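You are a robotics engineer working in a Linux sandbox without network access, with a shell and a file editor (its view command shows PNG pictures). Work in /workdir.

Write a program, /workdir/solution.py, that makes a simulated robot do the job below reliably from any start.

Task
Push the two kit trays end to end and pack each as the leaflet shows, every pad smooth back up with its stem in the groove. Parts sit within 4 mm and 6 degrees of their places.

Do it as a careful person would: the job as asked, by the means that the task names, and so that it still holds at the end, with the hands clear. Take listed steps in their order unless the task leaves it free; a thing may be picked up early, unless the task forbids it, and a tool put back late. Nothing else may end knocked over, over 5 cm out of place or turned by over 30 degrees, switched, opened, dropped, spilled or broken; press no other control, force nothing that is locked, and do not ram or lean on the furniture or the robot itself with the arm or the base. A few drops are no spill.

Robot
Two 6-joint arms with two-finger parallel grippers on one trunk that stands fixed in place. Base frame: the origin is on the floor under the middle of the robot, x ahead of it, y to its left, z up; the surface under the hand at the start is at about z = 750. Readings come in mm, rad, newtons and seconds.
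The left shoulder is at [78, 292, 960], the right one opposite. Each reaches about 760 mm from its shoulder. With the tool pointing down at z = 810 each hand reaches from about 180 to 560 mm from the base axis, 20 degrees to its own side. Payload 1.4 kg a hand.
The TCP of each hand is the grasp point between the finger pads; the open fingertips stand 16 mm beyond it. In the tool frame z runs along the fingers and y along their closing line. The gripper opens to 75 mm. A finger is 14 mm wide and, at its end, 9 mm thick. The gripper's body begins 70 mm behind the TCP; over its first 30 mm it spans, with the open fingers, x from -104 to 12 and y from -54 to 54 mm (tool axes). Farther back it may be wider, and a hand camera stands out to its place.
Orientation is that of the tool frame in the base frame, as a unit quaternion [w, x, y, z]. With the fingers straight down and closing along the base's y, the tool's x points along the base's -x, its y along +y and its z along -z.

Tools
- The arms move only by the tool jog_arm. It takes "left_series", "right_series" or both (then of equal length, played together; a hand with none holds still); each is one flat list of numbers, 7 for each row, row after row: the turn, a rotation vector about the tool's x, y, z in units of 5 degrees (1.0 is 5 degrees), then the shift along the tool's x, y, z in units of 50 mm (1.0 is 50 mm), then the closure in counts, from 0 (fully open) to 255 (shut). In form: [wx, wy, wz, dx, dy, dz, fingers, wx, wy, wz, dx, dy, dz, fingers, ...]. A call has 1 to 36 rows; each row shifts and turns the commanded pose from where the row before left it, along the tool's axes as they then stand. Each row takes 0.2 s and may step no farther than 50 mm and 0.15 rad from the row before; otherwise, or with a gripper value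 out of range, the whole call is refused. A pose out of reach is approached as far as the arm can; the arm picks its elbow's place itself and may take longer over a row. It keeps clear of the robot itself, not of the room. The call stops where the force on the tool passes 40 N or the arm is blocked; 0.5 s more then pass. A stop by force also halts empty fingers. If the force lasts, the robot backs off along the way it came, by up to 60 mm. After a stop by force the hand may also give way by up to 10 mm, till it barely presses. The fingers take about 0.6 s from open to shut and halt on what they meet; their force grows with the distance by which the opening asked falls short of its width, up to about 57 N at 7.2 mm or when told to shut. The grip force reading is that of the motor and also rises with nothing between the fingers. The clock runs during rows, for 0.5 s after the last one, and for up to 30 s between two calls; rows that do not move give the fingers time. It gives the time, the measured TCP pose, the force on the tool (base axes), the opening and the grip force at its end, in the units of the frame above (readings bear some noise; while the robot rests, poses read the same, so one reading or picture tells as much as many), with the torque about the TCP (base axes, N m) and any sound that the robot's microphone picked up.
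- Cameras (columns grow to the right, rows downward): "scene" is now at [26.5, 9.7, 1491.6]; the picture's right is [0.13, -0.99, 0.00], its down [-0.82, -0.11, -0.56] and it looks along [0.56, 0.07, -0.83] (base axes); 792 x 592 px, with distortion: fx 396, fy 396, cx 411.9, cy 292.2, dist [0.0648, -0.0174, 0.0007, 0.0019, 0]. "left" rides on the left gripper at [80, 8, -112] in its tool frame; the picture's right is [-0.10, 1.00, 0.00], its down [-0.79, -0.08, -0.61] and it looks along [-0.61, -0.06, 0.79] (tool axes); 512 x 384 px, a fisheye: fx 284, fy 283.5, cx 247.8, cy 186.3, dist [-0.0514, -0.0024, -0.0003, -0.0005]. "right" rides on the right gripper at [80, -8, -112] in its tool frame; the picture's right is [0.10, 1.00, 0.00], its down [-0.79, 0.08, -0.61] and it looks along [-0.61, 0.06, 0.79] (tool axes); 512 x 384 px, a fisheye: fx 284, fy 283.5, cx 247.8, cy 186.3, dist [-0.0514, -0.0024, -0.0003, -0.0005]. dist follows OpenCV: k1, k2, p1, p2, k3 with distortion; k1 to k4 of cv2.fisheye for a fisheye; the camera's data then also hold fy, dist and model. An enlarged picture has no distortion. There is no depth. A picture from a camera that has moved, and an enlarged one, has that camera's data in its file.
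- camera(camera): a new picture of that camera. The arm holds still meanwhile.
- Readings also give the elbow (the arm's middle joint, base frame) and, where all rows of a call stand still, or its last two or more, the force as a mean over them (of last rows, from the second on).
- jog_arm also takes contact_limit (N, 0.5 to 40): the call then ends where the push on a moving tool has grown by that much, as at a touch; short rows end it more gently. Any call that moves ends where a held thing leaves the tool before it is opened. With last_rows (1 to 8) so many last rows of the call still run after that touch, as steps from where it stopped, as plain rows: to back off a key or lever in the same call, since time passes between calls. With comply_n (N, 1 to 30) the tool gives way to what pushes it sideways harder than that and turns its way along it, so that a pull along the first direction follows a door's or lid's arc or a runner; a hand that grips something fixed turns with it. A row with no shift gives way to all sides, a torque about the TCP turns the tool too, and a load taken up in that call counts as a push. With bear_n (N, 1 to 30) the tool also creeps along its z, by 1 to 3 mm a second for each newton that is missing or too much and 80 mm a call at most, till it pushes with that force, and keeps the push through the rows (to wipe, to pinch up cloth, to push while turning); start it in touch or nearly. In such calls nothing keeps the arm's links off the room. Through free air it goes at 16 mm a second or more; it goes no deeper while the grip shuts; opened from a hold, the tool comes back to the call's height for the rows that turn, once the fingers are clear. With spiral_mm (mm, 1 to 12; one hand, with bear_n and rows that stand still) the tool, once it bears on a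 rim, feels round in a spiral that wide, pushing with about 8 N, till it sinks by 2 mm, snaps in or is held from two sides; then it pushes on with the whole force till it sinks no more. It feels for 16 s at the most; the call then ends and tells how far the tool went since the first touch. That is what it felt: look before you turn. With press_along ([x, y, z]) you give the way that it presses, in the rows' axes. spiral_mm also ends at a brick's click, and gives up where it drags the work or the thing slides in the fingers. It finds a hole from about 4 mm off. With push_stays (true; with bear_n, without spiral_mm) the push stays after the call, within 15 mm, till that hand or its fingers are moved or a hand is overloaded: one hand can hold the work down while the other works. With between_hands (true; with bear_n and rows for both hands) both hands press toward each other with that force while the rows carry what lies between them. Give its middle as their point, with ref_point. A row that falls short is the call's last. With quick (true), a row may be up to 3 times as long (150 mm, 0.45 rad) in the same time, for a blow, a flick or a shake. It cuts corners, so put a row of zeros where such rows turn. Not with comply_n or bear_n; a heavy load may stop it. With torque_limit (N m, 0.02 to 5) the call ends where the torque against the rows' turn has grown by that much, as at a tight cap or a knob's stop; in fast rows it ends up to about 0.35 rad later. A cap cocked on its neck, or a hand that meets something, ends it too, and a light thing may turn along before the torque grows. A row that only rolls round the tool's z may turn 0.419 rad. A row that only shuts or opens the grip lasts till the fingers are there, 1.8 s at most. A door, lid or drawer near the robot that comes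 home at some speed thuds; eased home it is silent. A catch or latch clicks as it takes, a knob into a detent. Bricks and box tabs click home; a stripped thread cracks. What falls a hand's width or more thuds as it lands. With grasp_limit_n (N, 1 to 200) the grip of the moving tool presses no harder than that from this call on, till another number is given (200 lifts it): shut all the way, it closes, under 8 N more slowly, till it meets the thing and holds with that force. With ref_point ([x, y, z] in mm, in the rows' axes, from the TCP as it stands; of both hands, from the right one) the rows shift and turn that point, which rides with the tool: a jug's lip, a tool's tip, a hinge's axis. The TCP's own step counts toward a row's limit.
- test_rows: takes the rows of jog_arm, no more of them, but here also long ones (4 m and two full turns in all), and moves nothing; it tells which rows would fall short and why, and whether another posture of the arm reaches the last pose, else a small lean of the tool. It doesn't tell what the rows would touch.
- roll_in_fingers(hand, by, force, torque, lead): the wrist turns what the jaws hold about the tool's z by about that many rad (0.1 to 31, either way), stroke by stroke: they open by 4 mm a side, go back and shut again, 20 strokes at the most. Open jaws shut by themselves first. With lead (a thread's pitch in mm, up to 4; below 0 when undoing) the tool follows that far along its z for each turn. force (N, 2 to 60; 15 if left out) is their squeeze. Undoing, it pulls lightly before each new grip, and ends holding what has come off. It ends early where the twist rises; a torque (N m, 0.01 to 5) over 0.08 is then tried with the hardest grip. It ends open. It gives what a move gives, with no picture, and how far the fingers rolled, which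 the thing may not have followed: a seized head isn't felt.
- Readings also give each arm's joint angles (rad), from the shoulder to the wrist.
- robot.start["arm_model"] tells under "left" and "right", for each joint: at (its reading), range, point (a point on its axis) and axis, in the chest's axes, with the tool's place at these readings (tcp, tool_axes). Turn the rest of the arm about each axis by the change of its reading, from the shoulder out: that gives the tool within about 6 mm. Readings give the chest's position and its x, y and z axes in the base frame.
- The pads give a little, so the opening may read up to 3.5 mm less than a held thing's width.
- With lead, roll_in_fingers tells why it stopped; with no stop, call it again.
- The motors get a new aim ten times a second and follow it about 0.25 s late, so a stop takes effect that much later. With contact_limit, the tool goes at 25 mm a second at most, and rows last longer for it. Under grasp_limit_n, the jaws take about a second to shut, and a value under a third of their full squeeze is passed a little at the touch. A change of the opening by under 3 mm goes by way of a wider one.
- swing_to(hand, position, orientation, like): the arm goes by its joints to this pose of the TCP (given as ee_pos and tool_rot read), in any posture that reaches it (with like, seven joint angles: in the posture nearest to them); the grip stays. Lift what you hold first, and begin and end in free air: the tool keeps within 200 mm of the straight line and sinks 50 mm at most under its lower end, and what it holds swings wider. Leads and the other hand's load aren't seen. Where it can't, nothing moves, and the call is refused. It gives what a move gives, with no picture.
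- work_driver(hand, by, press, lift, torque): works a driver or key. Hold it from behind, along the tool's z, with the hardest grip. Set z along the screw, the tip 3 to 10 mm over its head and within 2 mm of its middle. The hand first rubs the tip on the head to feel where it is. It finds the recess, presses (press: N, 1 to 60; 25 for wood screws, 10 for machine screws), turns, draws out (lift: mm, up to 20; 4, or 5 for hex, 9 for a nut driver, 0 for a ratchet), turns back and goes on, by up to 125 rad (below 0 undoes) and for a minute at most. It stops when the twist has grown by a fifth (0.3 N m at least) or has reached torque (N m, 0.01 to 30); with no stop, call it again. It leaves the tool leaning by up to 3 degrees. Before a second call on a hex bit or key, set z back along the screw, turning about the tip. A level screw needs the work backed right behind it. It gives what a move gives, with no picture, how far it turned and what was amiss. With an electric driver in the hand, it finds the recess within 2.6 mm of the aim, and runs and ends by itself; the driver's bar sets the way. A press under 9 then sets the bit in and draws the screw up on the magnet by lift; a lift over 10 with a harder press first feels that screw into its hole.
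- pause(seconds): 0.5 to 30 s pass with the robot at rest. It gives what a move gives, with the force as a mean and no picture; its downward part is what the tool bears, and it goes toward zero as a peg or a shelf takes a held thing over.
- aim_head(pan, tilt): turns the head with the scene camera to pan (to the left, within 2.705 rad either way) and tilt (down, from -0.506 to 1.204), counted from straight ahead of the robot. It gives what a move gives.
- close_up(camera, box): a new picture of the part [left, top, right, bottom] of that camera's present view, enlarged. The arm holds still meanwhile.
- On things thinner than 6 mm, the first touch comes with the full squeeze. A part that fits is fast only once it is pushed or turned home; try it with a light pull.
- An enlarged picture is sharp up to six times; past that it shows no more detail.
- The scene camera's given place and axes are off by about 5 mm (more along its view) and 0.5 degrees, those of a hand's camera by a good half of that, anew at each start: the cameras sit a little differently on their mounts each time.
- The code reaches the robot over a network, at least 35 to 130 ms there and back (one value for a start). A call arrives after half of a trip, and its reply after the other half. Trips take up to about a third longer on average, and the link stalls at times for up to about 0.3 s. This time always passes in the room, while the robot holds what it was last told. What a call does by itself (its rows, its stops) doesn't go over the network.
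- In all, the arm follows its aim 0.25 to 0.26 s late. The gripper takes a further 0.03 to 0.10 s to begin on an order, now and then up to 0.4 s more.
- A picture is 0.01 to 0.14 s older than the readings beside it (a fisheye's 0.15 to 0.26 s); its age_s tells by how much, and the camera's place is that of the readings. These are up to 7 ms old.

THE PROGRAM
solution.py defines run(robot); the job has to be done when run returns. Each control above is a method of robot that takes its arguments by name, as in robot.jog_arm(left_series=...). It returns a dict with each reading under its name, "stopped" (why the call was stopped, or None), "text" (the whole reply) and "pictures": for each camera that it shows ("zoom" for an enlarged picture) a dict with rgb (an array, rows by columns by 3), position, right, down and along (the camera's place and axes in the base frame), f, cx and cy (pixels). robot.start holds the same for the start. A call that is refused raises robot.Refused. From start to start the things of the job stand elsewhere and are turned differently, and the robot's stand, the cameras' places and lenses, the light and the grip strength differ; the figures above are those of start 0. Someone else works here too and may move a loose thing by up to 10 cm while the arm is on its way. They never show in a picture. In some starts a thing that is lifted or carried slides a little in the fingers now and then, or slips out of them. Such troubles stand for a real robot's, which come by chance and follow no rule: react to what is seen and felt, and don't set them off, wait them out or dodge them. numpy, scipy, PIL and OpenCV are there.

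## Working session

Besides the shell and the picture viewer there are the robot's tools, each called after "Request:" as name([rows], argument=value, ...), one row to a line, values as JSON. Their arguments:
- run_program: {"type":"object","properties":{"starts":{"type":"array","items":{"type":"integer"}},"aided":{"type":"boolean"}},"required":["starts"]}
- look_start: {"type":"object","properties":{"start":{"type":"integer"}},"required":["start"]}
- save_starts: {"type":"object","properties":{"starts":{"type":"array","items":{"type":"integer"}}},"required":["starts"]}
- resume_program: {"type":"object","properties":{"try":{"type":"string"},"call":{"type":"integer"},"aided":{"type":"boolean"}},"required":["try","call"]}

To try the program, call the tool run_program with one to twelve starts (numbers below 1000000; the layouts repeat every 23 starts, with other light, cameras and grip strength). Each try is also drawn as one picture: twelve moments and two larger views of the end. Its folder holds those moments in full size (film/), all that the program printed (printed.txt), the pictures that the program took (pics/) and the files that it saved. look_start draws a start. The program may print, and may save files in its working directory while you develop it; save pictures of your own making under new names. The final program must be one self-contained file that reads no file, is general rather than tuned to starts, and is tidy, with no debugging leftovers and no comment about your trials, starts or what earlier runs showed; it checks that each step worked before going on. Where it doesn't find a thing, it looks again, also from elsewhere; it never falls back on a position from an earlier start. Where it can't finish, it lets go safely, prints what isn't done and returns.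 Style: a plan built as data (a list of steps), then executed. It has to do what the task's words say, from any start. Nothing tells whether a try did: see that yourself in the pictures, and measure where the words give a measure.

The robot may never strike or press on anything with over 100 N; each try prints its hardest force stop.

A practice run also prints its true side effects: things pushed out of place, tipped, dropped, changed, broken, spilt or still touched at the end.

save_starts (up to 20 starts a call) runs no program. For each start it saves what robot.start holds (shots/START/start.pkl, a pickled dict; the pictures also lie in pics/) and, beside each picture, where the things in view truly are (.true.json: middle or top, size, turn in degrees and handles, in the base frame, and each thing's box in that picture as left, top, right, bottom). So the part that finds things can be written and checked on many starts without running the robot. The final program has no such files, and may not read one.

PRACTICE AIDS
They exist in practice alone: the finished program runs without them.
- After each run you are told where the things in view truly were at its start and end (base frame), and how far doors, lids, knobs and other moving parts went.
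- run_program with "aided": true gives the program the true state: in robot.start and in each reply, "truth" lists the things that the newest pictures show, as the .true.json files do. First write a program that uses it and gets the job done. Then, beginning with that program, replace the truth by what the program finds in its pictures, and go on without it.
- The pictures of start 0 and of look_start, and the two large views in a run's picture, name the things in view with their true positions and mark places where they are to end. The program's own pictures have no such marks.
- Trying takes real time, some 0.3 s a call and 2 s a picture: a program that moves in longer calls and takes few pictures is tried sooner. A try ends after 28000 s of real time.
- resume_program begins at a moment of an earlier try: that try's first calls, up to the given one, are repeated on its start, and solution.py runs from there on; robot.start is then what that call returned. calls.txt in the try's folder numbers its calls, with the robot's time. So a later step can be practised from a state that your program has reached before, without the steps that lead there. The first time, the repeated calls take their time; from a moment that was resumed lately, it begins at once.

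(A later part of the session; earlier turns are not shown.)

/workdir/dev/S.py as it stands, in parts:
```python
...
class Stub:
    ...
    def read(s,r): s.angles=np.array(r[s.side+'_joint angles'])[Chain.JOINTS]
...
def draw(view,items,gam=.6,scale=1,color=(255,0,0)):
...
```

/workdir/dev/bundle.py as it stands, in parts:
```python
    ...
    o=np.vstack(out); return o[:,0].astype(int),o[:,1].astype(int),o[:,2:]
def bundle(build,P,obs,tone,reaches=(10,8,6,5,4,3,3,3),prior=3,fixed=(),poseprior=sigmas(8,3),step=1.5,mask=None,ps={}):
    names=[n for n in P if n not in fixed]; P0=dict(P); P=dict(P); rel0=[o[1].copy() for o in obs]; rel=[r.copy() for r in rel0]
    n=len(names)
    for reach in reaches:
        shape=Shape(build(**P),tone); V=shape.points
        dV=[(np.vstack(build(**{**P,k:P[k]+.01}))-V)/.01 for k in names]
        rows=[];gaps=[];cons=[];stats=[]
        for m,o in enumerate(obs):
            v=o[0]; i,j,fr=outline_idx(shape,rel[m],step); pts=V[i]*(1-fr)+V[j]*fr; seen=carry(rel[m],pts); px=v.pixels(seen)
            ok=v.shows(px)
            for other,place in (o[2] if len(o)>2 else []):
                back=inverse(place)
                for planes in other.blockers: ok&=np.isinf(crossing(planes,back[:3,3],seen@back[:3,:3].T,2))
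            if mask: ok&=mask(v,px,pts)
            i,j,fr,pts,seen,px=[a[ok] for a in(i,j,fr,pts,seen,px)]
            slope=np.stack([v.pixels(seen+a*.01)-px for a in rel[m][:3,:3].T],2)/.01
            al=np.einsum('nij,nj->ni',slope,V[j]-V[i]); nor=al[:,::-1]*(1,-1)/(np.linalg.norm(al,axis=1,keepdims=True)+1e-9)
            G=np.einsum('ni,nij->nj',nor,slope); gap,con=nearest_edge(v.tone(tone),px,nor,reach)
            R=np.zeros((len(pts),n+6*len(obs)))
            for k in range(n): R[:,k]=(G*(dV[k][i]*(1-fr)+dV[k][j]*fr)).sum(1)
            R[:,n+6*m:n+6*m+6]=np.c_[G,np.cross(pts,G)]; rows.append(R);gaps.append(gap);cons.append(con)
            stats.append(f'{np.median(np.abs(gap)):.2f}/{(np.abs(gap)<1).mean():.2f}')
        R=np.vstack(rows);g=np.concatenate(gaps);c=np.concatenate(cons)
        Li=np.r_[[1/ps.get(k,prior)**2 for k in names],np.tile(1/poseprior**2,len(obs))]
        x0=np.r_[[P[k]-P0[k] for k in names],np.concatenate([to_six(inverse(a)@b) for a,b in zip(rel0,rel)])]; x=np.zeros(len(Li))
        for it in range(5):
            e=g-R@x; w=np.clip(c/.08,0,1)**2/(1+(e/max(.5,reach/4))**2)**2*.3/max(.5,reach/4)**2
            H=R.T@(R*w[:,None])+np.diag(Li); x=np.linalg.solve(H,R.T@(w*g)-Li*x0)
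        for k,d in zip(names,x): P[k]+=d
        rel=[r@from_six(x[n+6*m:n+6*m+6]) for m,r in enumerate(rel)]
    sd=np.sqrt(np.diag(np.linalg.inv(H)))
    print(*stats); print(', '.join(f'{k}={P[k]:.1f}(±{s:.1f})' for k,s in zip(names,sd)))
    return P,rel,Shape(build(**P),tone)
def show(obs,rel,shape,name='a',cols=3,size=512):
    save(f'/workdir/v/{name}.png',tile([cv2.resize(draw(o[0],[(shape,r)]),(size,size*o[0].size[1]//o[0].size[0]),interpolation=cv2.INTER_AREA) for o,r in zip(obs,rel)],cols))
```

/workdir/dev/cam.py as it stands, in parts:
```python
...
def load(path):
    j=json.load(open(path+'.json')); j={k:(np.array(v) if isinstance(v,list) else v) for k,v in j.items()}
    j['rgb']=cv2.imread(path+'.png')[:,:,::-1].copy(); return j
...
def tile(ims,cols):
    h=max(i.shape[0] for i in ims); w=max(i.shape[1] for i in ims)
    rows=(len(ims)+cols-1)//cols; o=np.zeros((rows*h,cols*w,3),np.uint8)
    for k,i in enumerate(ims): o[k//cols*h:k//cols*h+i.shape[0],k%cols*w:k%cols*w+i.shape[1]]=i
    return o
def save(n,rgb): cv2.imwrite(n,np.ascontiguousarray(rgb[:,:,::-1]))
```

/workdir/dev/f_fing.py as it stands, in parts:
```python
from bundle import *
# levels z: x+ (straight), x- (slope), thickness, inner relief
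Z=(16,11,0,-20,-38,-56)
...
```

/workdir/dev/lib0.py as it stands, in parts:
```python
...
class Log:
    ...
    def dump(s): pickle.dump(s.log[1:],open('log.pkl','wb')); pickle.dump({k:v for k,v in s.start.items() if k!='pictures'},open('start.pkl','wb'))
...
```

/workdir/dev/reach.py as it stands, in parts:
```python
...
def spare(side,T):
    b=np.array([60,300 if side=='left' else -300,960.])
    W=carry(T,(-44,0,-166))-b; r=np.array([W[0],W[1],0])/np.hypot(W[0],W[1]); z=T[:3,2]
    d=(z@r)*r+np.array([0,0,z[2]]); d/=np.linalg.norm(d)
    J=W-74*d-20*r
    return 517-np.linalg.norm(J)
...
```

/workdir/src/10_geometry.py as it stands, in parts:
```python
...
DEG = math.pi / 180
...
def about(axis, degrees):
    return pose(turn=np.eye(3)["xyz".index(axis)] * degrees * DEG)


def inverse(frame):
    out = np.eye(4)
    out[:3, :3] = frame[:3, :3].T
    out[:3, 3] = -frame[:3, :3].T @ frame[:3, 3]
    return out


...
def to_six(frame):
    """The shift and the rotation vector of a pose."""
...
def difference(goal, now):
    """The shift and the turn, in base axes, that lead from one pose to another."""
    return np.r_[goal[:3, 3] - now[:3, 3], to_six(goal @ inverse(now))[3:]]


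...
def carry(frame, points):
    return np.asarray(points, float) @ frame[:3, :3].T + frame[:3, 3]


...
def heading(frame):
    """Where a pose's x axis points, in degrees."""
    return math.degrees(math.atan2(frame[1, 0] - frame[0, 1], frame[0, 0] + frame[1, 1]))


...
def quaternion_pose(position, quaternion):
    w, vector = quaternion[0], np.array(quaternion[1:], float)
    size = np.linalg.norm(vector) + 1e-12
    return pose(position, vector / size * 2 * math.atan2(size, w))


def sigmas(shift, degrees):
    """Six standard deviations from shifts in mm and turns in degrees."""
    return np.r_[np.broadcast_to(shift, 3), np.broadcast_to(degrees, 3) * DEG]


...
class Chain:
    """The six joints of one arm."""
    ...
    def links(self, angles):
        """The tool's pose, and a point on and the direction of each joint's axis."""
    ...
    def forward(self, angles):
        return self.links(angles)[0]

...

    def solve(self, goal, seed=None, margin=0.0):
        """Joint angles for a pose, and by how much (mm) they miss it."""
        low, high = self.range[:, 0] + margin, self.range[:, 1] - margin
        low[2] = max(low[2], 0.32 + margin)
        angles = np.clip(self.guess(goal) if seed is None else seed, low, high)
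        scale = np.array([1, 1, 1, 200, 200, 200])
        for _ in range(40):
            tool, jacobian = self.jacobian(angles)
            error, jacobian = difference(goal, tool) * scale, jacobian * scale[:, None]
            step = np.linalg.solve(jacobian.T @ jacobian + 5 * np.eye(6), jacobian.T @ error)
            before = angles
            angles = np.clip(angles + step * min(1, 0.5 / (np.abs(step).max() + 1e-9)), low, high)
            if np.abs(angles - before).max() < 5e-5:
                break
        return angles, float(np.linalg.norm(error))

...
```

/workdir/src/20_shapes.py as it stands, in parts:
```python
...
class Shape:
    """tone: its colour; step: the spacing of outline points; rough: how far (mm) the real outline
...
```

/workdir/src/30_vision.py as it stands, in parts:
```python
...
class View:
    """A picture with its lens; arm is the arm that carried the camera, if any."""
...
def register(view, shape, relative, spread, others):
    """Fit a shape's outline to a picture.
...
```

View /workdir/v/a.png

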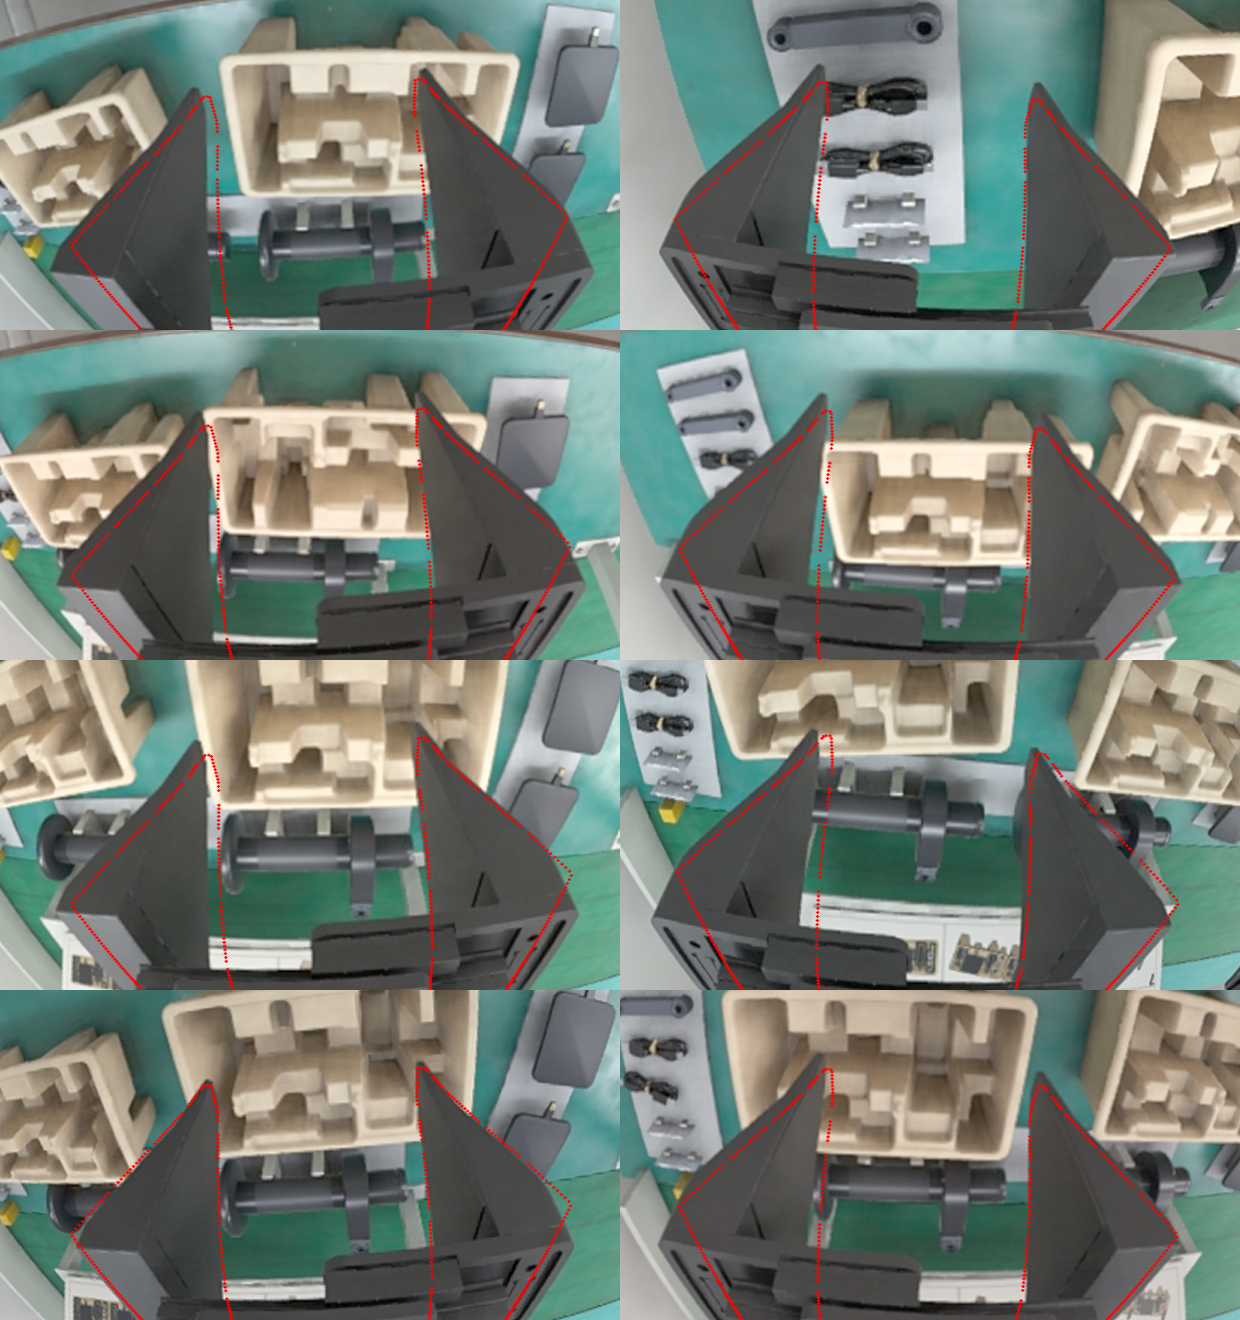

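View /workdir/runs/008_start15/film/03_31s.png

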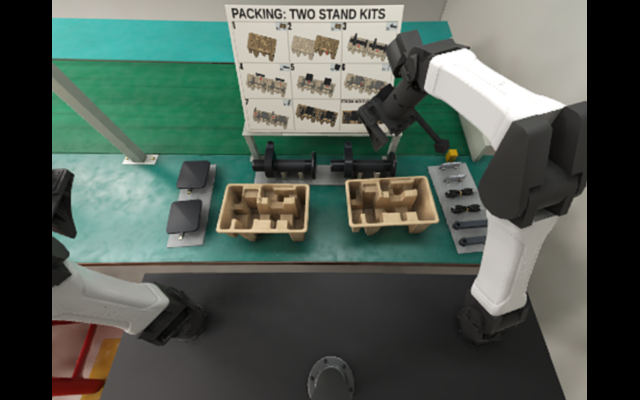

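```bash
cd /workdir/dev && python - <<'E'
s=open('bundle.py').read()
s=s.replace("def bundle(build,P,obs,tone,","def bundle2(build,P,obs,tone,")
a=s.index("def bundle2"); b=s.index("def show")
t=s[a:b]
t=t.replace("""        shape=Shape(build(**P),tone); V=shape.points
        dV=[(np.vstack(build(**{**P,k:P[k]+.01}))-V)/.01 for k in names]
""","""        SH={}
        for g in {o[3] for o in obs}:
            shape=Shape(build(P,g),tone); V=shape.points
            SH[g]=shape,V,[(np.vstack(build({**P,k:P[k]+.01},g))-V)/.01 for k in names]
""").replace("            v=o[0]; i,j","            shape,V,dV=SH[o[3]]; v=o[0]; i,j").replace("np.tile(1/poseprior**2,len(obs))","np.concatenate([1/o[4]**2 for o in obs])").replace("return P,rel,Shape(build(**P),tone)","return P,rel").replace("px,nor,reach)","px,nor,reach*(2 if v.focal[0]>600 else 1))")
open('bundle2.py','w').write("from bundle import *\n"+t)
E
cat > f_fing2.py <<'E'
from bundle2 import *
Z=(16,12,0,-20,-38,-52)
def finger(P,gap,sign):
    lv=[]
    for k,z in enumerate(Z):
        z=z+(P['dz'] if k==0 else 0)
        xi,xm,t,y0=P[f'xi{k}'],P[f'xm{k}'],P[f't{k}'],P[f'y{k}']
        lv.append([(xi,sign*(gap/2+y0),z),(xi,sign*(gap/2+t),z),(xm,sign*(gap/2+y0),z),(xm,sign*(gap/2+t),z)])
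    return [np.array(a+b,float) for a,b in zip(lv,lv[1:])]
build=lambda P,g: finger(P,g,1)+finger(P,g,-1)
P={'dz':0}
for k,(xi,xm,t) in enumerate(zip((4,5,5,5,5,5),(-6,-13,-21,-37,-56,-85),(2.5,3.5,6,12,19,26))):
    P.update({f'xi{k}':xi,f'xm{k}':xm,f't{k}':t,f'y{k}':0})
obs=[]
def start(v,rel,g,sp):
    sh=Shape(build(P,g),'dark',step=2,rough=1.0)
    return register(v,sh,rel,np.diag(sp**2),[])[0]
for n in range(0,25):
    st=pickle.load(open(f'/workdir/shots/{n}/start.pkl','rb'))
    for s in ('left','right'):
        v=View(st['pictures'][s]); rel=inverse(v.given)@quaternion_pose(st[s+'_ee_pos'],st[s+'_tool_rot'])
        obs.append((v,rel,[],75,sigmas(2.3,.3)))
run='/workdir/runs/008_start15'; L=pickle.load(open(run+'/log.pkl','rb'))
extra=[]
for f in sorted(glob.glob(run+'/pics/1[123]*.json')):
    if 'true' in f: continue
    p=load(f[:-5]); j=[i for i,(n,kw,r) in enumerate(L) if any(abs(q['cx']-p['cx'])<.01 and np.allclose(q['position'],p['position']) and q['age_s']==p['age_s'] for q in r.get('pictures',{}).values())][0]
    r=[r for n,kw,r in L[:j] if 'left_ee_pos' in r][-1]; g=round(r['right_finger_gap']); v=View(p)
    rel=inverse(v.given)@quaternion_pose(r['right_ee_pos'],r['right_tool_rot']); print(f,g)
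    if 'zoom' in f: extra.append((v,start(v,rel,g,sigmas(10,3)),[],g,sigmas(10,3)))
    else: extra.append((v,rel,[],g,sigmas(2.3,.3)))
obs=extra+obs
mask=lambda v,px,pts: (pts[:,2]>-50)
P,rel=bundle2(build,P,obs,'dark',reaches=(9,8,7,6,5,4,3,3,2,2),prior=4,mask=mask,step=2.5,ps={f'y{k}':1 for k in range(6)})
pickle.dump(P,open('fing.pkl','wb'))
d=np.array([to_six(r@inverse(o[1])) for o,r in zip(obs,rel)][len(extra):])/sigmas(1,1); print(d.mean(0),d.std(0))
save('/workdir/v/a.png',tile([cv2.resize(draw(o[0],[(Shape(build(P,o[3]),'dark',step=2),r)]),(512,384),interpolation=cv2.INTER_AREA) for o,r in list(zip(obs,rel))[:15]],3))
E
time python f_fing2.py
```

```text
/workdir/runs/008_start15/pics/115_zoom.json 75
/workdir/runs/008_start15/pics/116_right.json 75
/workdir/runs/008_start15/pics/118_zoom.json 25
/workdir/runs/008_start15/pics/119_right.json 25
/workdir/runs/008_start15/pics/121_zoom.json 0
/workdir/runs/008_start15/pics/122_right.json 0
/workdir/runs/008_start15/pics/127_zoom.json 75
/workdir/runs/008_start15/pics/128_right.json 75
/workdir/runs/008_start15/pics/130_zoom.json 25
/workdir/runs/008_start15/pics/131_right.json 25
/workdir/runs/008_start15/pics/133_zoom.json 0
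/workdir/runs/008_start15/pics/134_right.json 0
1.58/0.33 0.48/0.57 1.38/0.40 0.80/0.52 1.15/0.45 0.95/0.54 0.66/0.60 0.28/0.76 0.42/0.64 0.35/0.76 0.49/0.61 0.78/0.57 0.27/0.83 0.22/0.82 0.26/0.82 0.26/0.82 0.19/0.88 0.29/0.81 0.26/0.82 0.25/0.85 0.31/0.79 1.03/0.43 0.18/0.87 0.33/0.70 0.23/0.83 0.24/0.87 0.28/0.82 0.28/0.79 0.27/0.82 0.19/0.85 0.34/0.77 0.19/0.85 0.27/0.77 0.25/0.86 0.24/0.83 0.18/0.83 0.32/0.78 0.26/0.83 0.24/0.85 0.17/0.84 0.24/0.82 0.31/0.83 1.00/0.46 0.23/0.84 0.26/0.90 0.18/0.88 0.30/0.79 0.18/0.87 0.25/0.80 0.97/0.52 0.85/0.52 0.17/0.87 0.27/0.81 0.34/0.74 0.38/0.77 0.20/0.88 0.20/0.85 0.19/0.86 0.30/0.80 0.22/0.82 0.27/0.85 0.21/0.85
dz=-0.2(±0.5), xi0=5.0(±0.5), xm0=-5.1(±0.5), t0=2.7(±0.3), y0=0.4(±0.1), xi1=6.9(±0.5), xm1=-9.3(±0.8), t1=2.9(±0.3), y1=0.5(±0.1), xi2=5.0(±0.4), xm2=-15.7(±0.6), t2=6.0(±0.2), y2=-0.3(±0.1), xi3=8.8(±0.4), xm3=-35.5(±0.6), t3=7.6(±0.2), y3=1.1(±0.1), xi4=7.6(±0.4), xm4=-53.1(±0.7), t4=16.8(±0.4), y4=2.7(±0.2), xi5=7.7(±0.5), xm5=-82.8(±1.5), t5=22.4(±0.4), y5=2.3(±0.3)
[-0.41 -0.27 -0.13 -0.02 -0.04 -0.03] [1.91 1.75 2.71 0.06 0.07 0.14]
real	0m18.475s
user	0m23.496s
sys	0m0.763s
```

View /workdir/v/a.png

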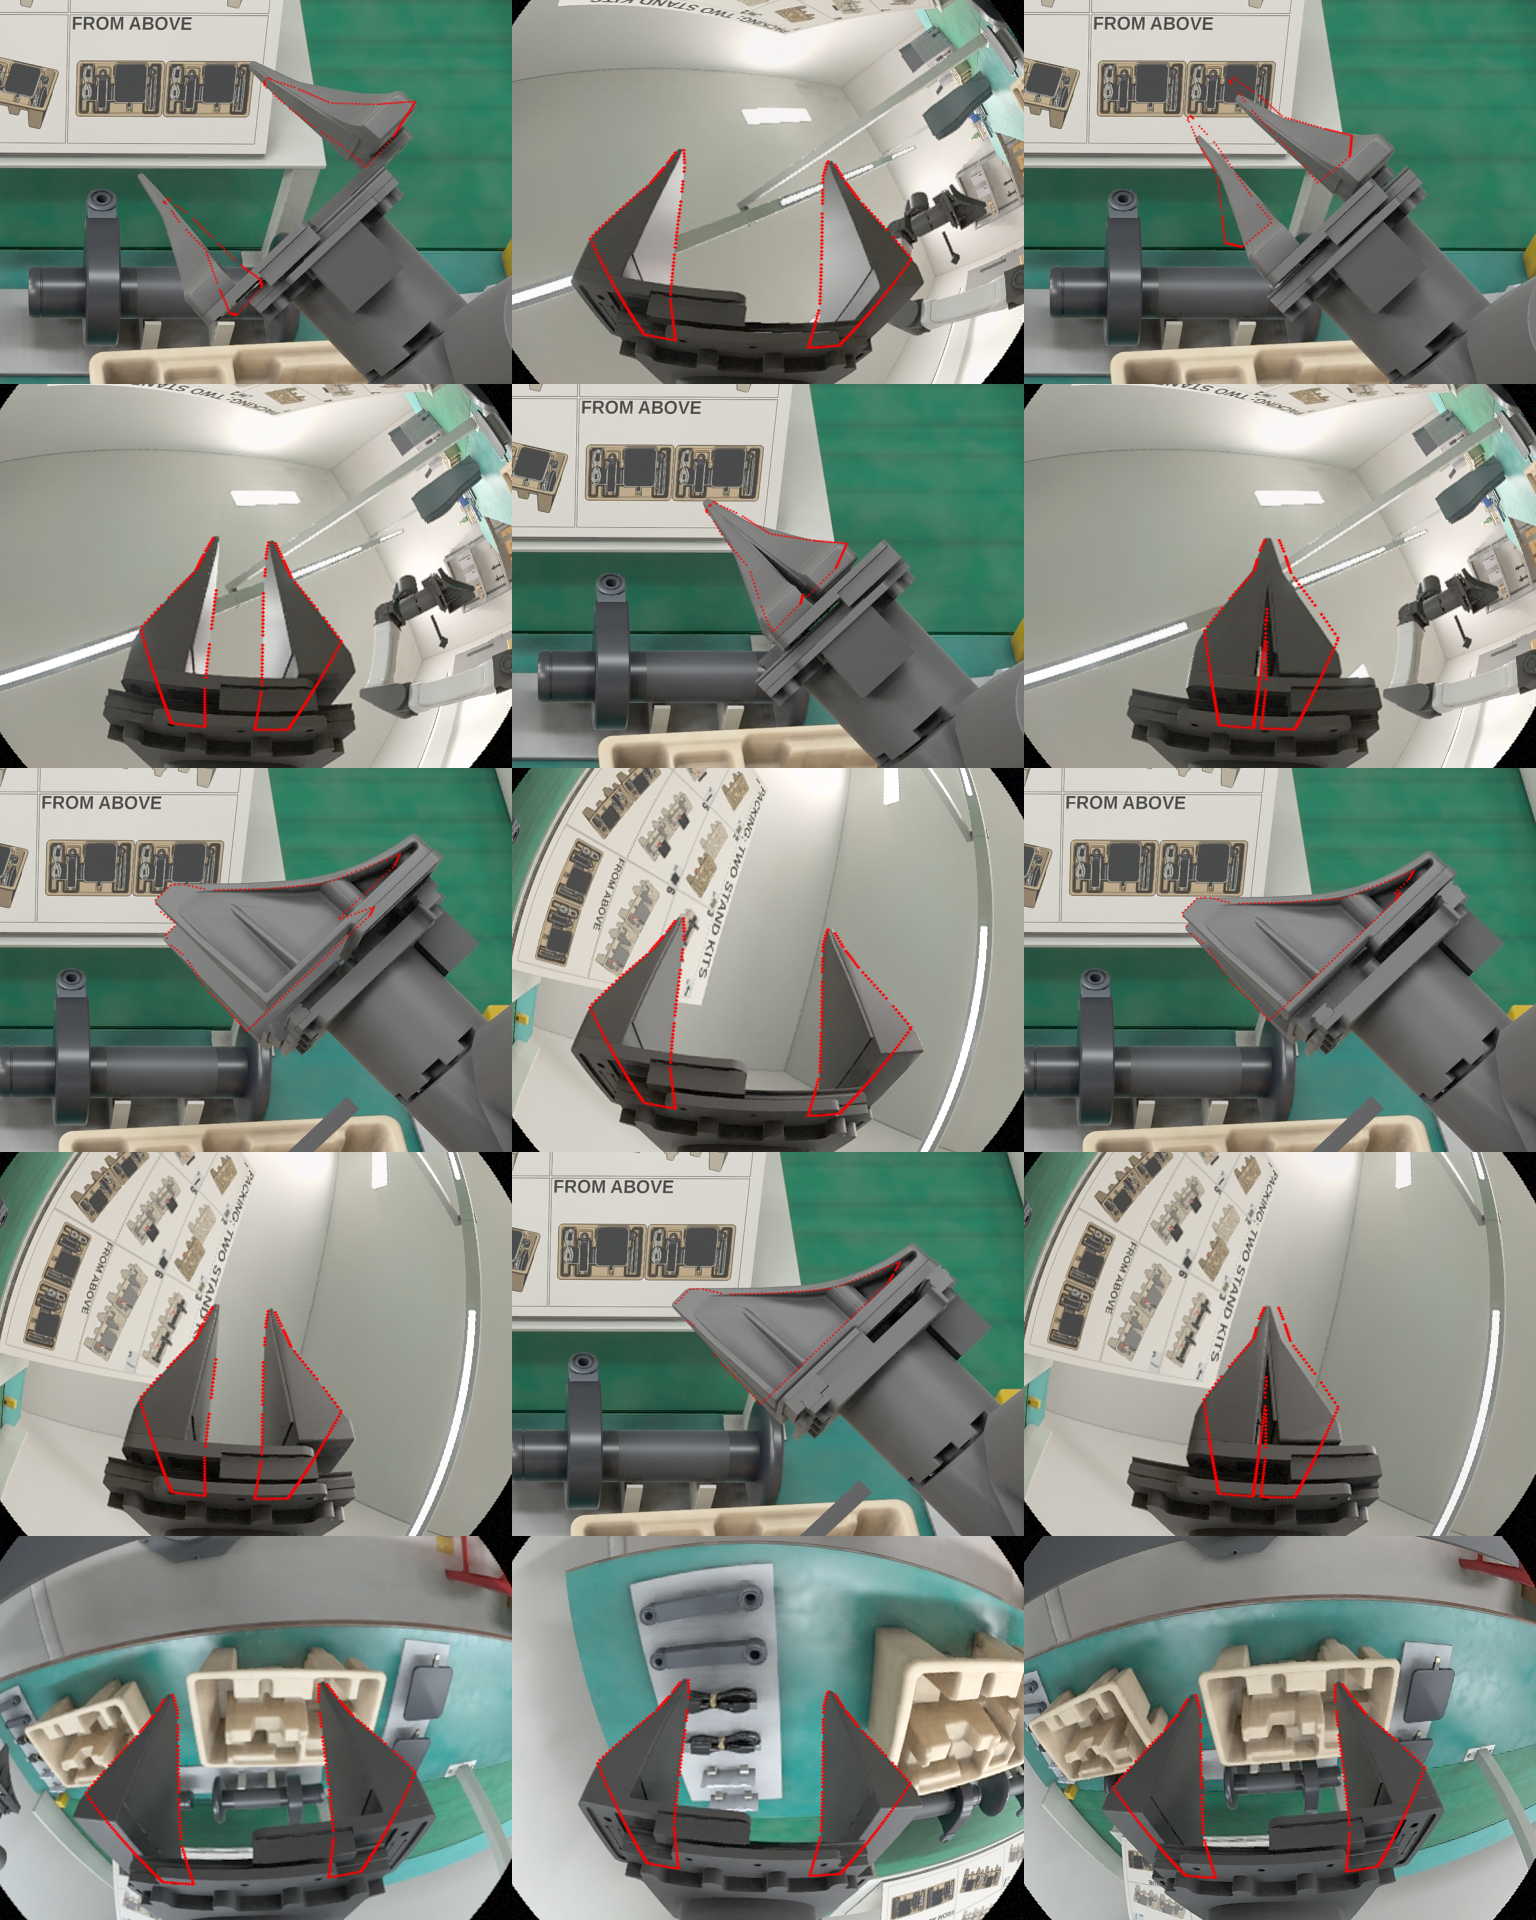

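```bash
cd /workdir/dev && cat > f_fing3.py <<'E'
from bundle2 import *
Z=(16,12,0,-12,-25,-38,-50)
def finger(P,gap,sign):
    lv=[]
    for k,z in enumerate(Z):
        xi,xm,t,y0=P[f'xi{k}'],P[f'xm{k}'],P[f't{k}'],P[f'y{k}']
        lv.append([(xi,sign*(gap/2+y0),z),(xi,sign*(gap/2+t),z),(xm,sign*(gap/2+y0),z),(xm,sign*(gap/2+t*.8),z)])
    return [np.array(a+b,float) for a,b in zip(lv,lv[1:])]
build=lambda P,g: finger(P,g,1)+finger(P,g,-1)
P={}
for k,(xi,xm,t) in enumerate(zip((5.5,6.5,7,7.3,7.5,7.5,7.5),(-5.1,-9.3,-17,-27,-39.5,-54,-78),(2.5,3,5,7,11,16,21))):
    P.update({f'xi{k}':xi,f'xm{k}':xm,f't{k}':t,f'y{k}':0.3*k})
obs=[]
for n in range(0,25):
    st=pickle.load(open(f'/workdir/shots/{n}/start.pkl','rb'))
    for s in ('left','right'):
        v=View(st['pictures'][s]); rel=inverse(v.given)@quaternion_pose(st[s+'_ee_pos'],st[s+'_tool_rot'])
        sh=Shape(build(P,75),'dark',step=2,rough=.6)
        rel2=register(v,sh,rel,np.diag(sigmas(2.3,.3)**2),[])[0]
        obs.append((v,rel,[],75,sigmas(2.3,.3),rel2))
src=open('bundle2.py').read().replace("rel=[r.copy() for r in rel0]","rel=[o[5].copy() for o in obs]"); exec(src)
mask=lambda v,px,pts: (pts[:,2]>-48)&((pts[:,2]>-40)|(pts[:,0]>0))
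P,rel=bundle2(build,P,obs,'dark',reaches=(5,4,4,3,3,2,2,2,2),prior=4,mask=mask,step=2,fixed=[f'xi{k}' for k in range(1,7)]+[f'xm{k}' for k in range(7)])
pickle.dump(P,open('fing.pkl','wb'))
d=np.array([to_six(r@inverse(o[1])) for o,r in zip(obs,rel)])/sigmas(1,1); print(d.mean(0),d.std(0))
L=pickle.load(open('/workdir/runs/009_start15/log.pkl','rb')); st=pickle.load(open('/workdir/runs/009_start15/start.pkl','rb')); c=Chain(st,'right')
for n,k,r in L[:12]: print(n,difference(c.forward(np.array(r['right_joint angles'])[c.JOINTS]),quaternion_pose(r['right_ee_pos'],r['right_tool_rot']))/sigmas(1,1),r['right_joint angles'])
print(L[0][2]['text'])
E
time python f_fing3.py; cat ../runs/009_start15/printed.txt | cut -c1-130
```

```text
0.12/0.96 0.10/0.92 0.17/0.91 0.15/0.93 0.11/0.96 0.12/0.88 0.14/0.92 0.15/0.93 0.17/0.88 0.16/0.93 0.12/0.95 0.16/0.80 0.12/0.92 0.12/0.96 0.15/0.87 0.15/0.85 0.17/0.90 0.12/0.98 0.22/0.82 0.09/0.93 0.12/0.87 0.13/0.94 0.12/0.93 0.09/0.97 0.18/0.84 0.15/0.93 0.10/0.95 0.10/0.95 0.13/0.93 0.17/0.93 1.44/0.36 0.10/0.95 0.16/0.96 0.09/0.97 0.17/0.92 0.10/0.93 0.14/0.90 0.09/0.93 0.18/0.92 0.10/0.96 0.18/0.94 0.20/0.84 0.18/0.86 0.12/0.96 0.11/0.96 0.11/0.96 0.14/0.88 0.11/0.93 0.13/0.91 0.12/0.91
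xi0=6.2(±0.2), t0=3.0(±0.2), y0=0.4(±0.1), t1=3.5(±0.2), y1=0.5(±0.1), t2=5.2(±0.1), y2=-0.0(±0.1), t3=7.0(±0.2), y3=0.5(±0.1), t4=12.1(±0.2), y4=1.4(±0.1), t5=17.5(±0.2), y5=2.9(±0.1), t6=22.5(±0.2), y6=7.3(±0.7)
[-0.55  0.4  -0.15  0.   -0.05 -0.04] [2.04 1.8  3.01 0.09 0.06 0.14]
jog_arm [ 0.33 -0.31 -0.07 -0.06 -0.04 -0.18] [0.265, 0.405, 0.0, 1.527, 1.213, 1.571, 0.264]
pause [-0.16 -0.06 -0.04  0.05 -0.01 -0.19] [0.267, 0.405, 0.0, 1.527, 1.213, 1.569, 0.264]
pause [ 0.27  0.09  0.37  0.08 -0.12 -0.19] [0.267, 0.405, 0.0, 1.525, 1.213, 1.569, 0.264]
pause [ 0.17  0.09  0.37  0.08 -0.01 -0.19] [0.267, 0.405, 0.0, 1.525, 1.213, 1.569, 0.264]
jog_arm [ 0.01 -0.03 -0.35  0.05  0.1  -0.19] [0.267, 0.407, 0.0, 1.525, 1.213, 1.569, 0.264]
jog_arm [-0.12  0.18  0.01  0.05 -0.01 -0.07] [0.267, 0.415, 0.0, 1.517, 1.213, 1.569, 0.264]
jog_arm [ 0.1  -0.48 -0.04  0.01  0.06 -0.07] [0.265, 0.426, 0.0, 1.499, 1.215, 1.569, 0.262]
jog_arm [-0.1   0.06  0.08  0.04  0.06 -0.01] [0.264, 0.431, 0.0, 1.491, 1.216, 1.569, 0.262]
jog_arm [ 0.14  0.16 -0.52  0.04  0.06  0.04] [0.265, 0.44, 0.0, 1.48, 1.218, 1.569, 0.262]
jog_arm [-0.21 -0.17 -0.22  0.02  0.12 -0.01] [0.264, 0.447, 0.0, 1.47, 1.222, 1.569, 0.262]
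jog_arm [-0.32 -0.49 -0.24 -0.09  0.09 -0.01] [0.264, 0.447, 0.0, 1.47, 1.222, 1.571, 0.262]
jog_arm [ 0.06  0.08 -0.4   0.05  0.12  0.04] [0.265, 0.447, 0.0, 1.47, 1.22, 1.569, 0.262]
time_s: 2.0
left_ee_pos: [279.1, 181.3, 1016.8]
left_tool_rot: [-0.001, 0.003, 1.0, -0.004]
left_force: [0.5, -0.2, 0.1]
left_ft_torque: [-0.01, 0.0, -0.04]
left_finger_gap: 75.1
left_grasp_force: 0.0
left_joint angles: [0.421, 0.07, 0.0, 1.607, 1.464, 1.564, 0.414]
left_elbow: [94.0, 281.6, 1223.0]
right_ee_pos: [376.3, -201.9, 932.0]
right_tool_rot: [-0.002, -0.002, 1.0, 0.0]
right_force: [-5.5, -1.5, -2.7]
right_ft_torque: [-0.04, 0.03, 0.08]
right_finger_gap: 75.0
right_grasp_force: 0.0
right_joint angles: [0.265, 0.405, 0.0, 1.527, 1.213, 1.571, 0.264]
right_elbow: [179.5, -267.1, 1202.4]
right joints allow a turn about the tool's z of: [1.745, -2.443]
chest position: [0.1, 0.1, 959.9]
chest axes: [[1.0, 0.0, 0.0], [0.0, 1.0, 0.0], [0.0, 0.0, 1.0]]
head pan, tilt: [-0.003, 1.063]
big err [-3.7 -1.9  2. ] [-0.   0.2  0.2] F [-5.5, -1.5, -2.7] t 2.0
pause err [-3.5 -1.2  2. ] [-0.   0.2  0.3] F [-4.5, -1.1, -0.9] t 3.6
pause err [-3.4 -1.2  2. ] [-0.   0.2  0.3] F [-3.8, -2.0, -0.7] t 5.1
pause err [-3.3 -1.2  2. ] [-0.   0.1  0.3] F [-3.5, -1.0, -0.9] t 6.7
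zero rows err [-3.2 -1.1  2.1] [0.  0.1 0.3] F [-4.0, 0.0, -0.1] t 8.4
[1, 0, 0] 2 err [-3.2 -0.8  0.9] [0.  0.2 0.2] F [-3.6, -2.1, -1.0] t 9.2
[1, 0, 0] 4 err [-1.3  0.2  1.3] [ 0.1 -0.1  0.2] F [-5.5, -0.5, -1.4] t 10.0
[1, 0, 0] 6 err [-1.3 -0.2  1.3] [ 0.1 -0.2  0.1] F [-7.1, -1.5, -1.9] t 10.7
[1, 0, 0] 8 err [-1.5  0.6  1.4] [ 0.1 -0.2  0.1] F [-3.7, -1.2, -0.5] t 11.5
[1, 0, 0] 10 err [-1.6  1.   1.1] [ 0.1 -0.2  0.1] F [-5.1, -1.3, -1.4] t 12.3
[1, 0, 0] 8 err [0.6 1.  1.1] [ 0.1 -0.2  0.1] F [-0.6, -0.3, -0.7] t 13.1
[1, 0, 0] 6 err [2.5 1.2 1.2] [ 0.1 -0.3  0.1] F [3.0, 0.9, 1.4] t 13.8
[1, 0, 0] 4 err [ 1.3  0.6 -1.1] [0.  0.3 0.2] F [2.2, 0.6, 1.5] t 14.6
[1, 0, 0] 2 err [ 0.7  0.4 -2.9] [-0.2  0.8  0.2] F [3.2, 0.5, -0.1] t 15.4
[1, 0, 0] 0 err [ 1.1  0.1 -1.8] [-0.1  0.6  0.3] F [4.6, 0.9, 1.2] t 16.1
[0, 1, 0] 2 err [ 0.6 -1.1 -1.9] [-0.1  0.7  0.1] F [1.9, -0.3, 0.3] t 16.9
[0, 1, 0] 4 err [ 0.1 -1.1 -2. ] [-0.1  0.7  0.1] F [2.5, 0.0, 0.0] t 17.7
[0, 1, 0] 6 err [-0.5 -1.2 -1.8] [-0.1  0.7  0.1] F [-1.4, -1.2, -1.0] t 18.4
[0, 1, 0] 8 err [-0.9 -1.8 -1.8] [-0.1  0.7  0.1] F [0.5, -1.1, 0.5] t 19.2
[0, 1, 0] 10 err [-1.7 -1.7 -1.9] [-0.1  0.7  0.1] F [0.2, -1.1, 0.2] t 20.0
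[0, 1, 0] 8 err [-1.5 -0.2 -1.9] [-0.1  0.7  0.1] F [0.3, -0.5, -0.5] t 20.8
[0, 1, 0] 6 err [-1.   0.8 -1.8] [-0.1  0.7  0. ] F [0.9, 0.5, -0.3] t 21.5
[0, 1, 0] 4 err [-0.9  2.3 -1.9] [-0.1  0.6  0. ] F [1.8, 1.4, 1.6] t 22.3
[0, 1, 0] 2 err [ 0.   1.5 -1.9] [-0.1  0.7  0. ] F [0.9, 0.4, -0.5] t 23.1
[0, 1, 0] 0 err [ 0.3  1.6 -1.6] [-0.1  0.6  0. ] F [5.8, 1.3, 1.3] t 23.8
[0, 0, -1] 2 err [ 0.5  1.8 -1.2] [-0.1  0.6  0. ] F [3.9, 1.3, 0.7] t 24.6
[0, 0, -1] 4 err [ 0.2  1.5 -1. ] [-0.1  0.6  0. ] F [4.6, 2.2, 1.0] t 25.4
[0, 0, -1] 6 err [-0.3  1.4 -1.2] [-0.1  0.6  0. ] F [3.5, 0.9, 0.7] t 26.1
[0, 0, -1] 8 err [-0.1  1.1 -0.3] [-0.1  0.5  0. ] F [3.4, 0.9, 1.1] t 26.9
[0, 0, -1] 10 err [ 0.   1.3 -0.3] [-0.1  0.5  0. ] F [3.7, 0.8, 0.0] t 27.7
[0, 0, -1] 8 err [-0.2  1.3 -2.2] [-0.1  0.5  0. ] F [2.2, 1.4, -0.8] t 28.4
[0, 0, -1] 6 err [-0.5  0.9 -4.1] [-0.1  0.6 -0.1] F [-2.5, 0.7, -2.2] t 29.2
[0, 0, -1] 4 err [-2.1  0.5 -5.3] [-0.2  0.9 -0.1] F [-0.7, 0.3, -2.3] t 30.0
[0, 0, -1] 2 err [-1.7  0.5 -5.3] [-0.2  0.9 -0.1] F [-2.6, -0.6, -3.2] t 30.8
[0, 0, -1] 0 err [-1.9  0.5 -6.6] [-0.2  1.  -0.1] F [-1.1, 1.8, -1.6] t 31.5
up err [-1.4  1.1 -6.6] [-0.2  1.   0. ] F [-0.1, -0.3, -1.7] t 32.5
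down err [1.2 1.3 1.4] [ 0.  -0.  -0.1] F [2.1, 0.2, 1.3] t 34.3
up err [-1.4  0.8 -5.2] [-0.2  0.8  0. ] F [-4.2, -1.7, -2.6] t 35.2
down err [0.  0.9 0.6] [-0.   0.2  0. ] F [2.4, 0.9, 1.3] t 37.0
up err [-1.2  0.1 -3.5] [-0.2  0.7 -0.1] F [-5.1, -0.5, -2.8] t 38.0
down err [0.7 0.9 1.6] [-0.   0.1  0. ] F [2.7, 1.2, 1.9] t 39.7
  servo [ 1.3  1.9 -3.5] [-0.3  0.2 -0.1] [0. 0. 0.]
  servo [ 0.  -0.5 -0.1] [-0.2  0.  -0.1] [ 1.3  1.9 -3.5]
  servo [-1.6 -0.7  0.2] [-0.1  0.   0.2] [ 1.3  1.4 -3.6]
  servo [-0.5 -0.6  1.5] [ 0.  -0.2  0.2] [-0.3  0.7 -3.4]
  servo [-0.5 -0.4  1.3] [ 0.1 -0.1  0. ] [-0.8  0.1 -1.9]
  servo [-1.5  0.5  1.1] [ 0.2 -0.7  0.1] [0. 0. 0.]
  servo [ 0.8  0.5 -0.4] [ 0.1 -0.2 -0.1] [-1.5  0.5  1.1]
  servo [0.8 0.1 0.4] [-0.2  0.2 -0.1] [-0.7  1.   0.7]
  servo [ 0.5 -0.6  0.5] [-0.1  0.1 -0.2] [0.1 1.1 1.1]
  servo [ 0.7 -0.2  0.4] [-0.1  0.1  0.1] [0.6 0.5 1.6]
  servo [ 1.9  2.7 -2.8] [-0.3  0.5 -0.1] [0. 0. 0.]
  servo [-1.2 -0.5  0.8] [-0.2 -0.2 -0.2] [ 1.9  2.7 -2.8]
  servo [-1.7 -0.7  0.7] [-0.1  0.   0.2] [ 0.7  2.2 -2. ]
  servo [ 0.9 -0.6  3.3] [ 0.2 -0.6  0.2] [-1.   1.5 -1.3]
  servo [ 0.7 -0.1  2.9] [ 0.5 -0.5  0.1] [-0.1  0.9  2. ]
real	0m19.166s
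user	0m28.264s
sys	0m0.803s
```

```bash
cd /workdir
python - <<'E'
import re
s=open('src/10_geometry.py').read()
a=s.index("    def solve(self"); 
s=s[:a]+'''    def posture(self, goal):
        """Joint angles with the elbow up for a pose, and the reach (mm) that is left to spare."""
        wrist, pointing = carry(goal, (-44, 0, -166)) - self.points[0], goal[:3, 2]
        swing = math.atan2(wrist[1], wrist[0])
        outward, sideways = carry(about("z", -swing / DEG), pointing)[:2]
        pitch = math.atan2(outward, -pointing[2])
        reach = math.hypot(wrist[0], wrist[1]) - 20 - 74 * math.sin(pitch)
        rise = wrist[2] - 41 + 74 * math.cos(pitch)
        span = math.hypot(reach, rise)
        bend = math.acos(np.clip((264 ** 2 + 252.2 ** 2 - span ** 2) / (2 * 264 * 252.2), -1, 1))
        upper = math.atan2(reach, rise) - math.asin(252.2 * math.sin(bend) / min(span, 516.2))
        lower = upper + math.pi - bend
        angles = np.array([swing, upper, math.pi + 0.24 - bend, math.pi - pitch - lower + 0.24,
                           math.pi / 2 + math.asin(sideways), 0.0])
        tool, _, axes = self.links(angles)
        angles[5] = heading(inverse(tool) @ goal) * DEG
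        to_stops = np.minimum(angles - self.range[:, 0], self.range[:, 1] - angles).min()
        return angles, min(516 - span, 200 * to_stops)
'''
open('src/10_geometry.py','w').write(s)
E
cd dev && python - <<'E'
from S import *
st=pickle.load(open('/workdir/shots/0/start.pkl','rb'))
r=np.random.default_rng(0)
for side in('left','right'):
  c=Chain(st,side)
  for k in range(5):
    q=np.array([0,.6,1.3,.8,1.57,0])+r.normal(size=6)*.35
    a,s=c.posture(c.forward(q)); print(np.round(a-q,3).tolist(),round(s),q)
E
```

```text
[-0.088, 0.001, 0.0, 0.479, -0.0, -0.073] 44 [0.04 0.55 1.52 0.84 1.38 0.13]
[-0.913, 0.001, -0.001, 0.48, 0.0, 0.852] 42 [0.46 0.93 1.05 0.36 1.35 0.01]
[1.627, 0.001, -0.001, 0.48, 0.0, -0.796] 25 [-0.81  0.52  0.86  0.54  1.38 -0.11]
[-0.288, 0.0, 0.001, 0.479, -0.0, 0.104] -44 [0.14 0.96 1.26 1.28 1.34 0.12]
[-0.632, 0.001, -0.001, 0.48, 0.0, 0.396] 40 [0.32 0.63 1.04 0.48 1.41 0.08]
[0.0, 0.001, 0.001, 0.479, -0.149, 0.0] 14 [-0.35  0.53  1.24  0.99  1.65  0.12]
[0.0, 0.0, 0.001, 0.479, 0.883, 0.001] -53 [-0.23  0.55  1.57  1.32  1.13  0.53]
[-0.0, 0.001, -0.0, 0.479, -1.019, -0.0] 73 [0.47 0.87 1.39 0.69 2.08 0.69]
[0.0, 0.001, -0.001, 0.48, 0.005, 0.0] 88 [0.63 1.06 1.43 0.38 1.57 0.23]
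[0.0, 0.0, 0.001, 0.479, 0.83, 0.0] 3 [-0.45  0.74  1.45  1.04  1.16 -0.23]
```

```bash
cd /workdir && python - <<'E'
s=open('src/10_geometry.py').read()
s=s.replace('''        angles = np.array([swing, upper, math.pi + 0.24 - bend, math.pi - pitch - lower + 0.24,
                           math.pi / 2 + math.asin(sideways), 0.0])
        tool, _, axes = self.links(angles)
        angles[5] = heading(inverse(tool) @ goal) * DEG
''','''        mirror = np.sign(self.axes[0, 2])
        angles = np.array([mirror * swing, upper, math.pi + 0.24 - bend, math.pi - 0.24 - pitch - lower,
                           math.pi / 2 - mirror * math.asin(sideways), 0.0])
        tool, _, axes = self.links(angles)
        angles[5] = heading(inverse(tool) @ goal) * DEG * np.sign(axes[5] @ tool[:3, 2])
''')
open('src/10_geometry.py','w').write(s)
E
cd dev && python - <<'E'
from S import *
r=np.random.default_rng(0)
for n in (0,5,9):
 st=pickle.load(open(f'/workdir/shots/{n}/start.pkl','rb'))
 for side in('left','right'):
  c=Chain(st,side); e=[]
  for k in range(20):
    q=np.array([0,.6,1.3,.8,1.57,0])+r.normal(size=6)*.3
    a,s=c.posture(c.forward(q)); e.append(a-q)
  print(side,np.abs(e).max(0)*1000,c.range.tolist() if n==0 else '')
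E
```

```text
left [0.28 1.27 1.37 1.4  0.14 0.33] [[-2.58309, 3.01942], [-1.53589, 2.05949], [0.03491, 3.05433], [-1.53589, 1.53589], [0.03491, 3.10669], [-2.05949, 2.05949]]
right [0.73 1.79 2.39 1.74 0.69 0.43] [[-2.58309, 3.01942], [-1.53589, 2.05949], [0.03491, 3.05433], [-1.53589, 1.53589], [0.03491, 3.10669], [-2.05949, 2.05949]]
left [0.37 2.12 3.36 1.27 0.18 0.34] 
right [0.67 1.78 2.86 2.07 0.21 1.51] 
left [0.65 2.04 2.72 1.4  0.27 0.73] 
right [0.79 1.5  2.06 1.7  0.39 0.53] 
```

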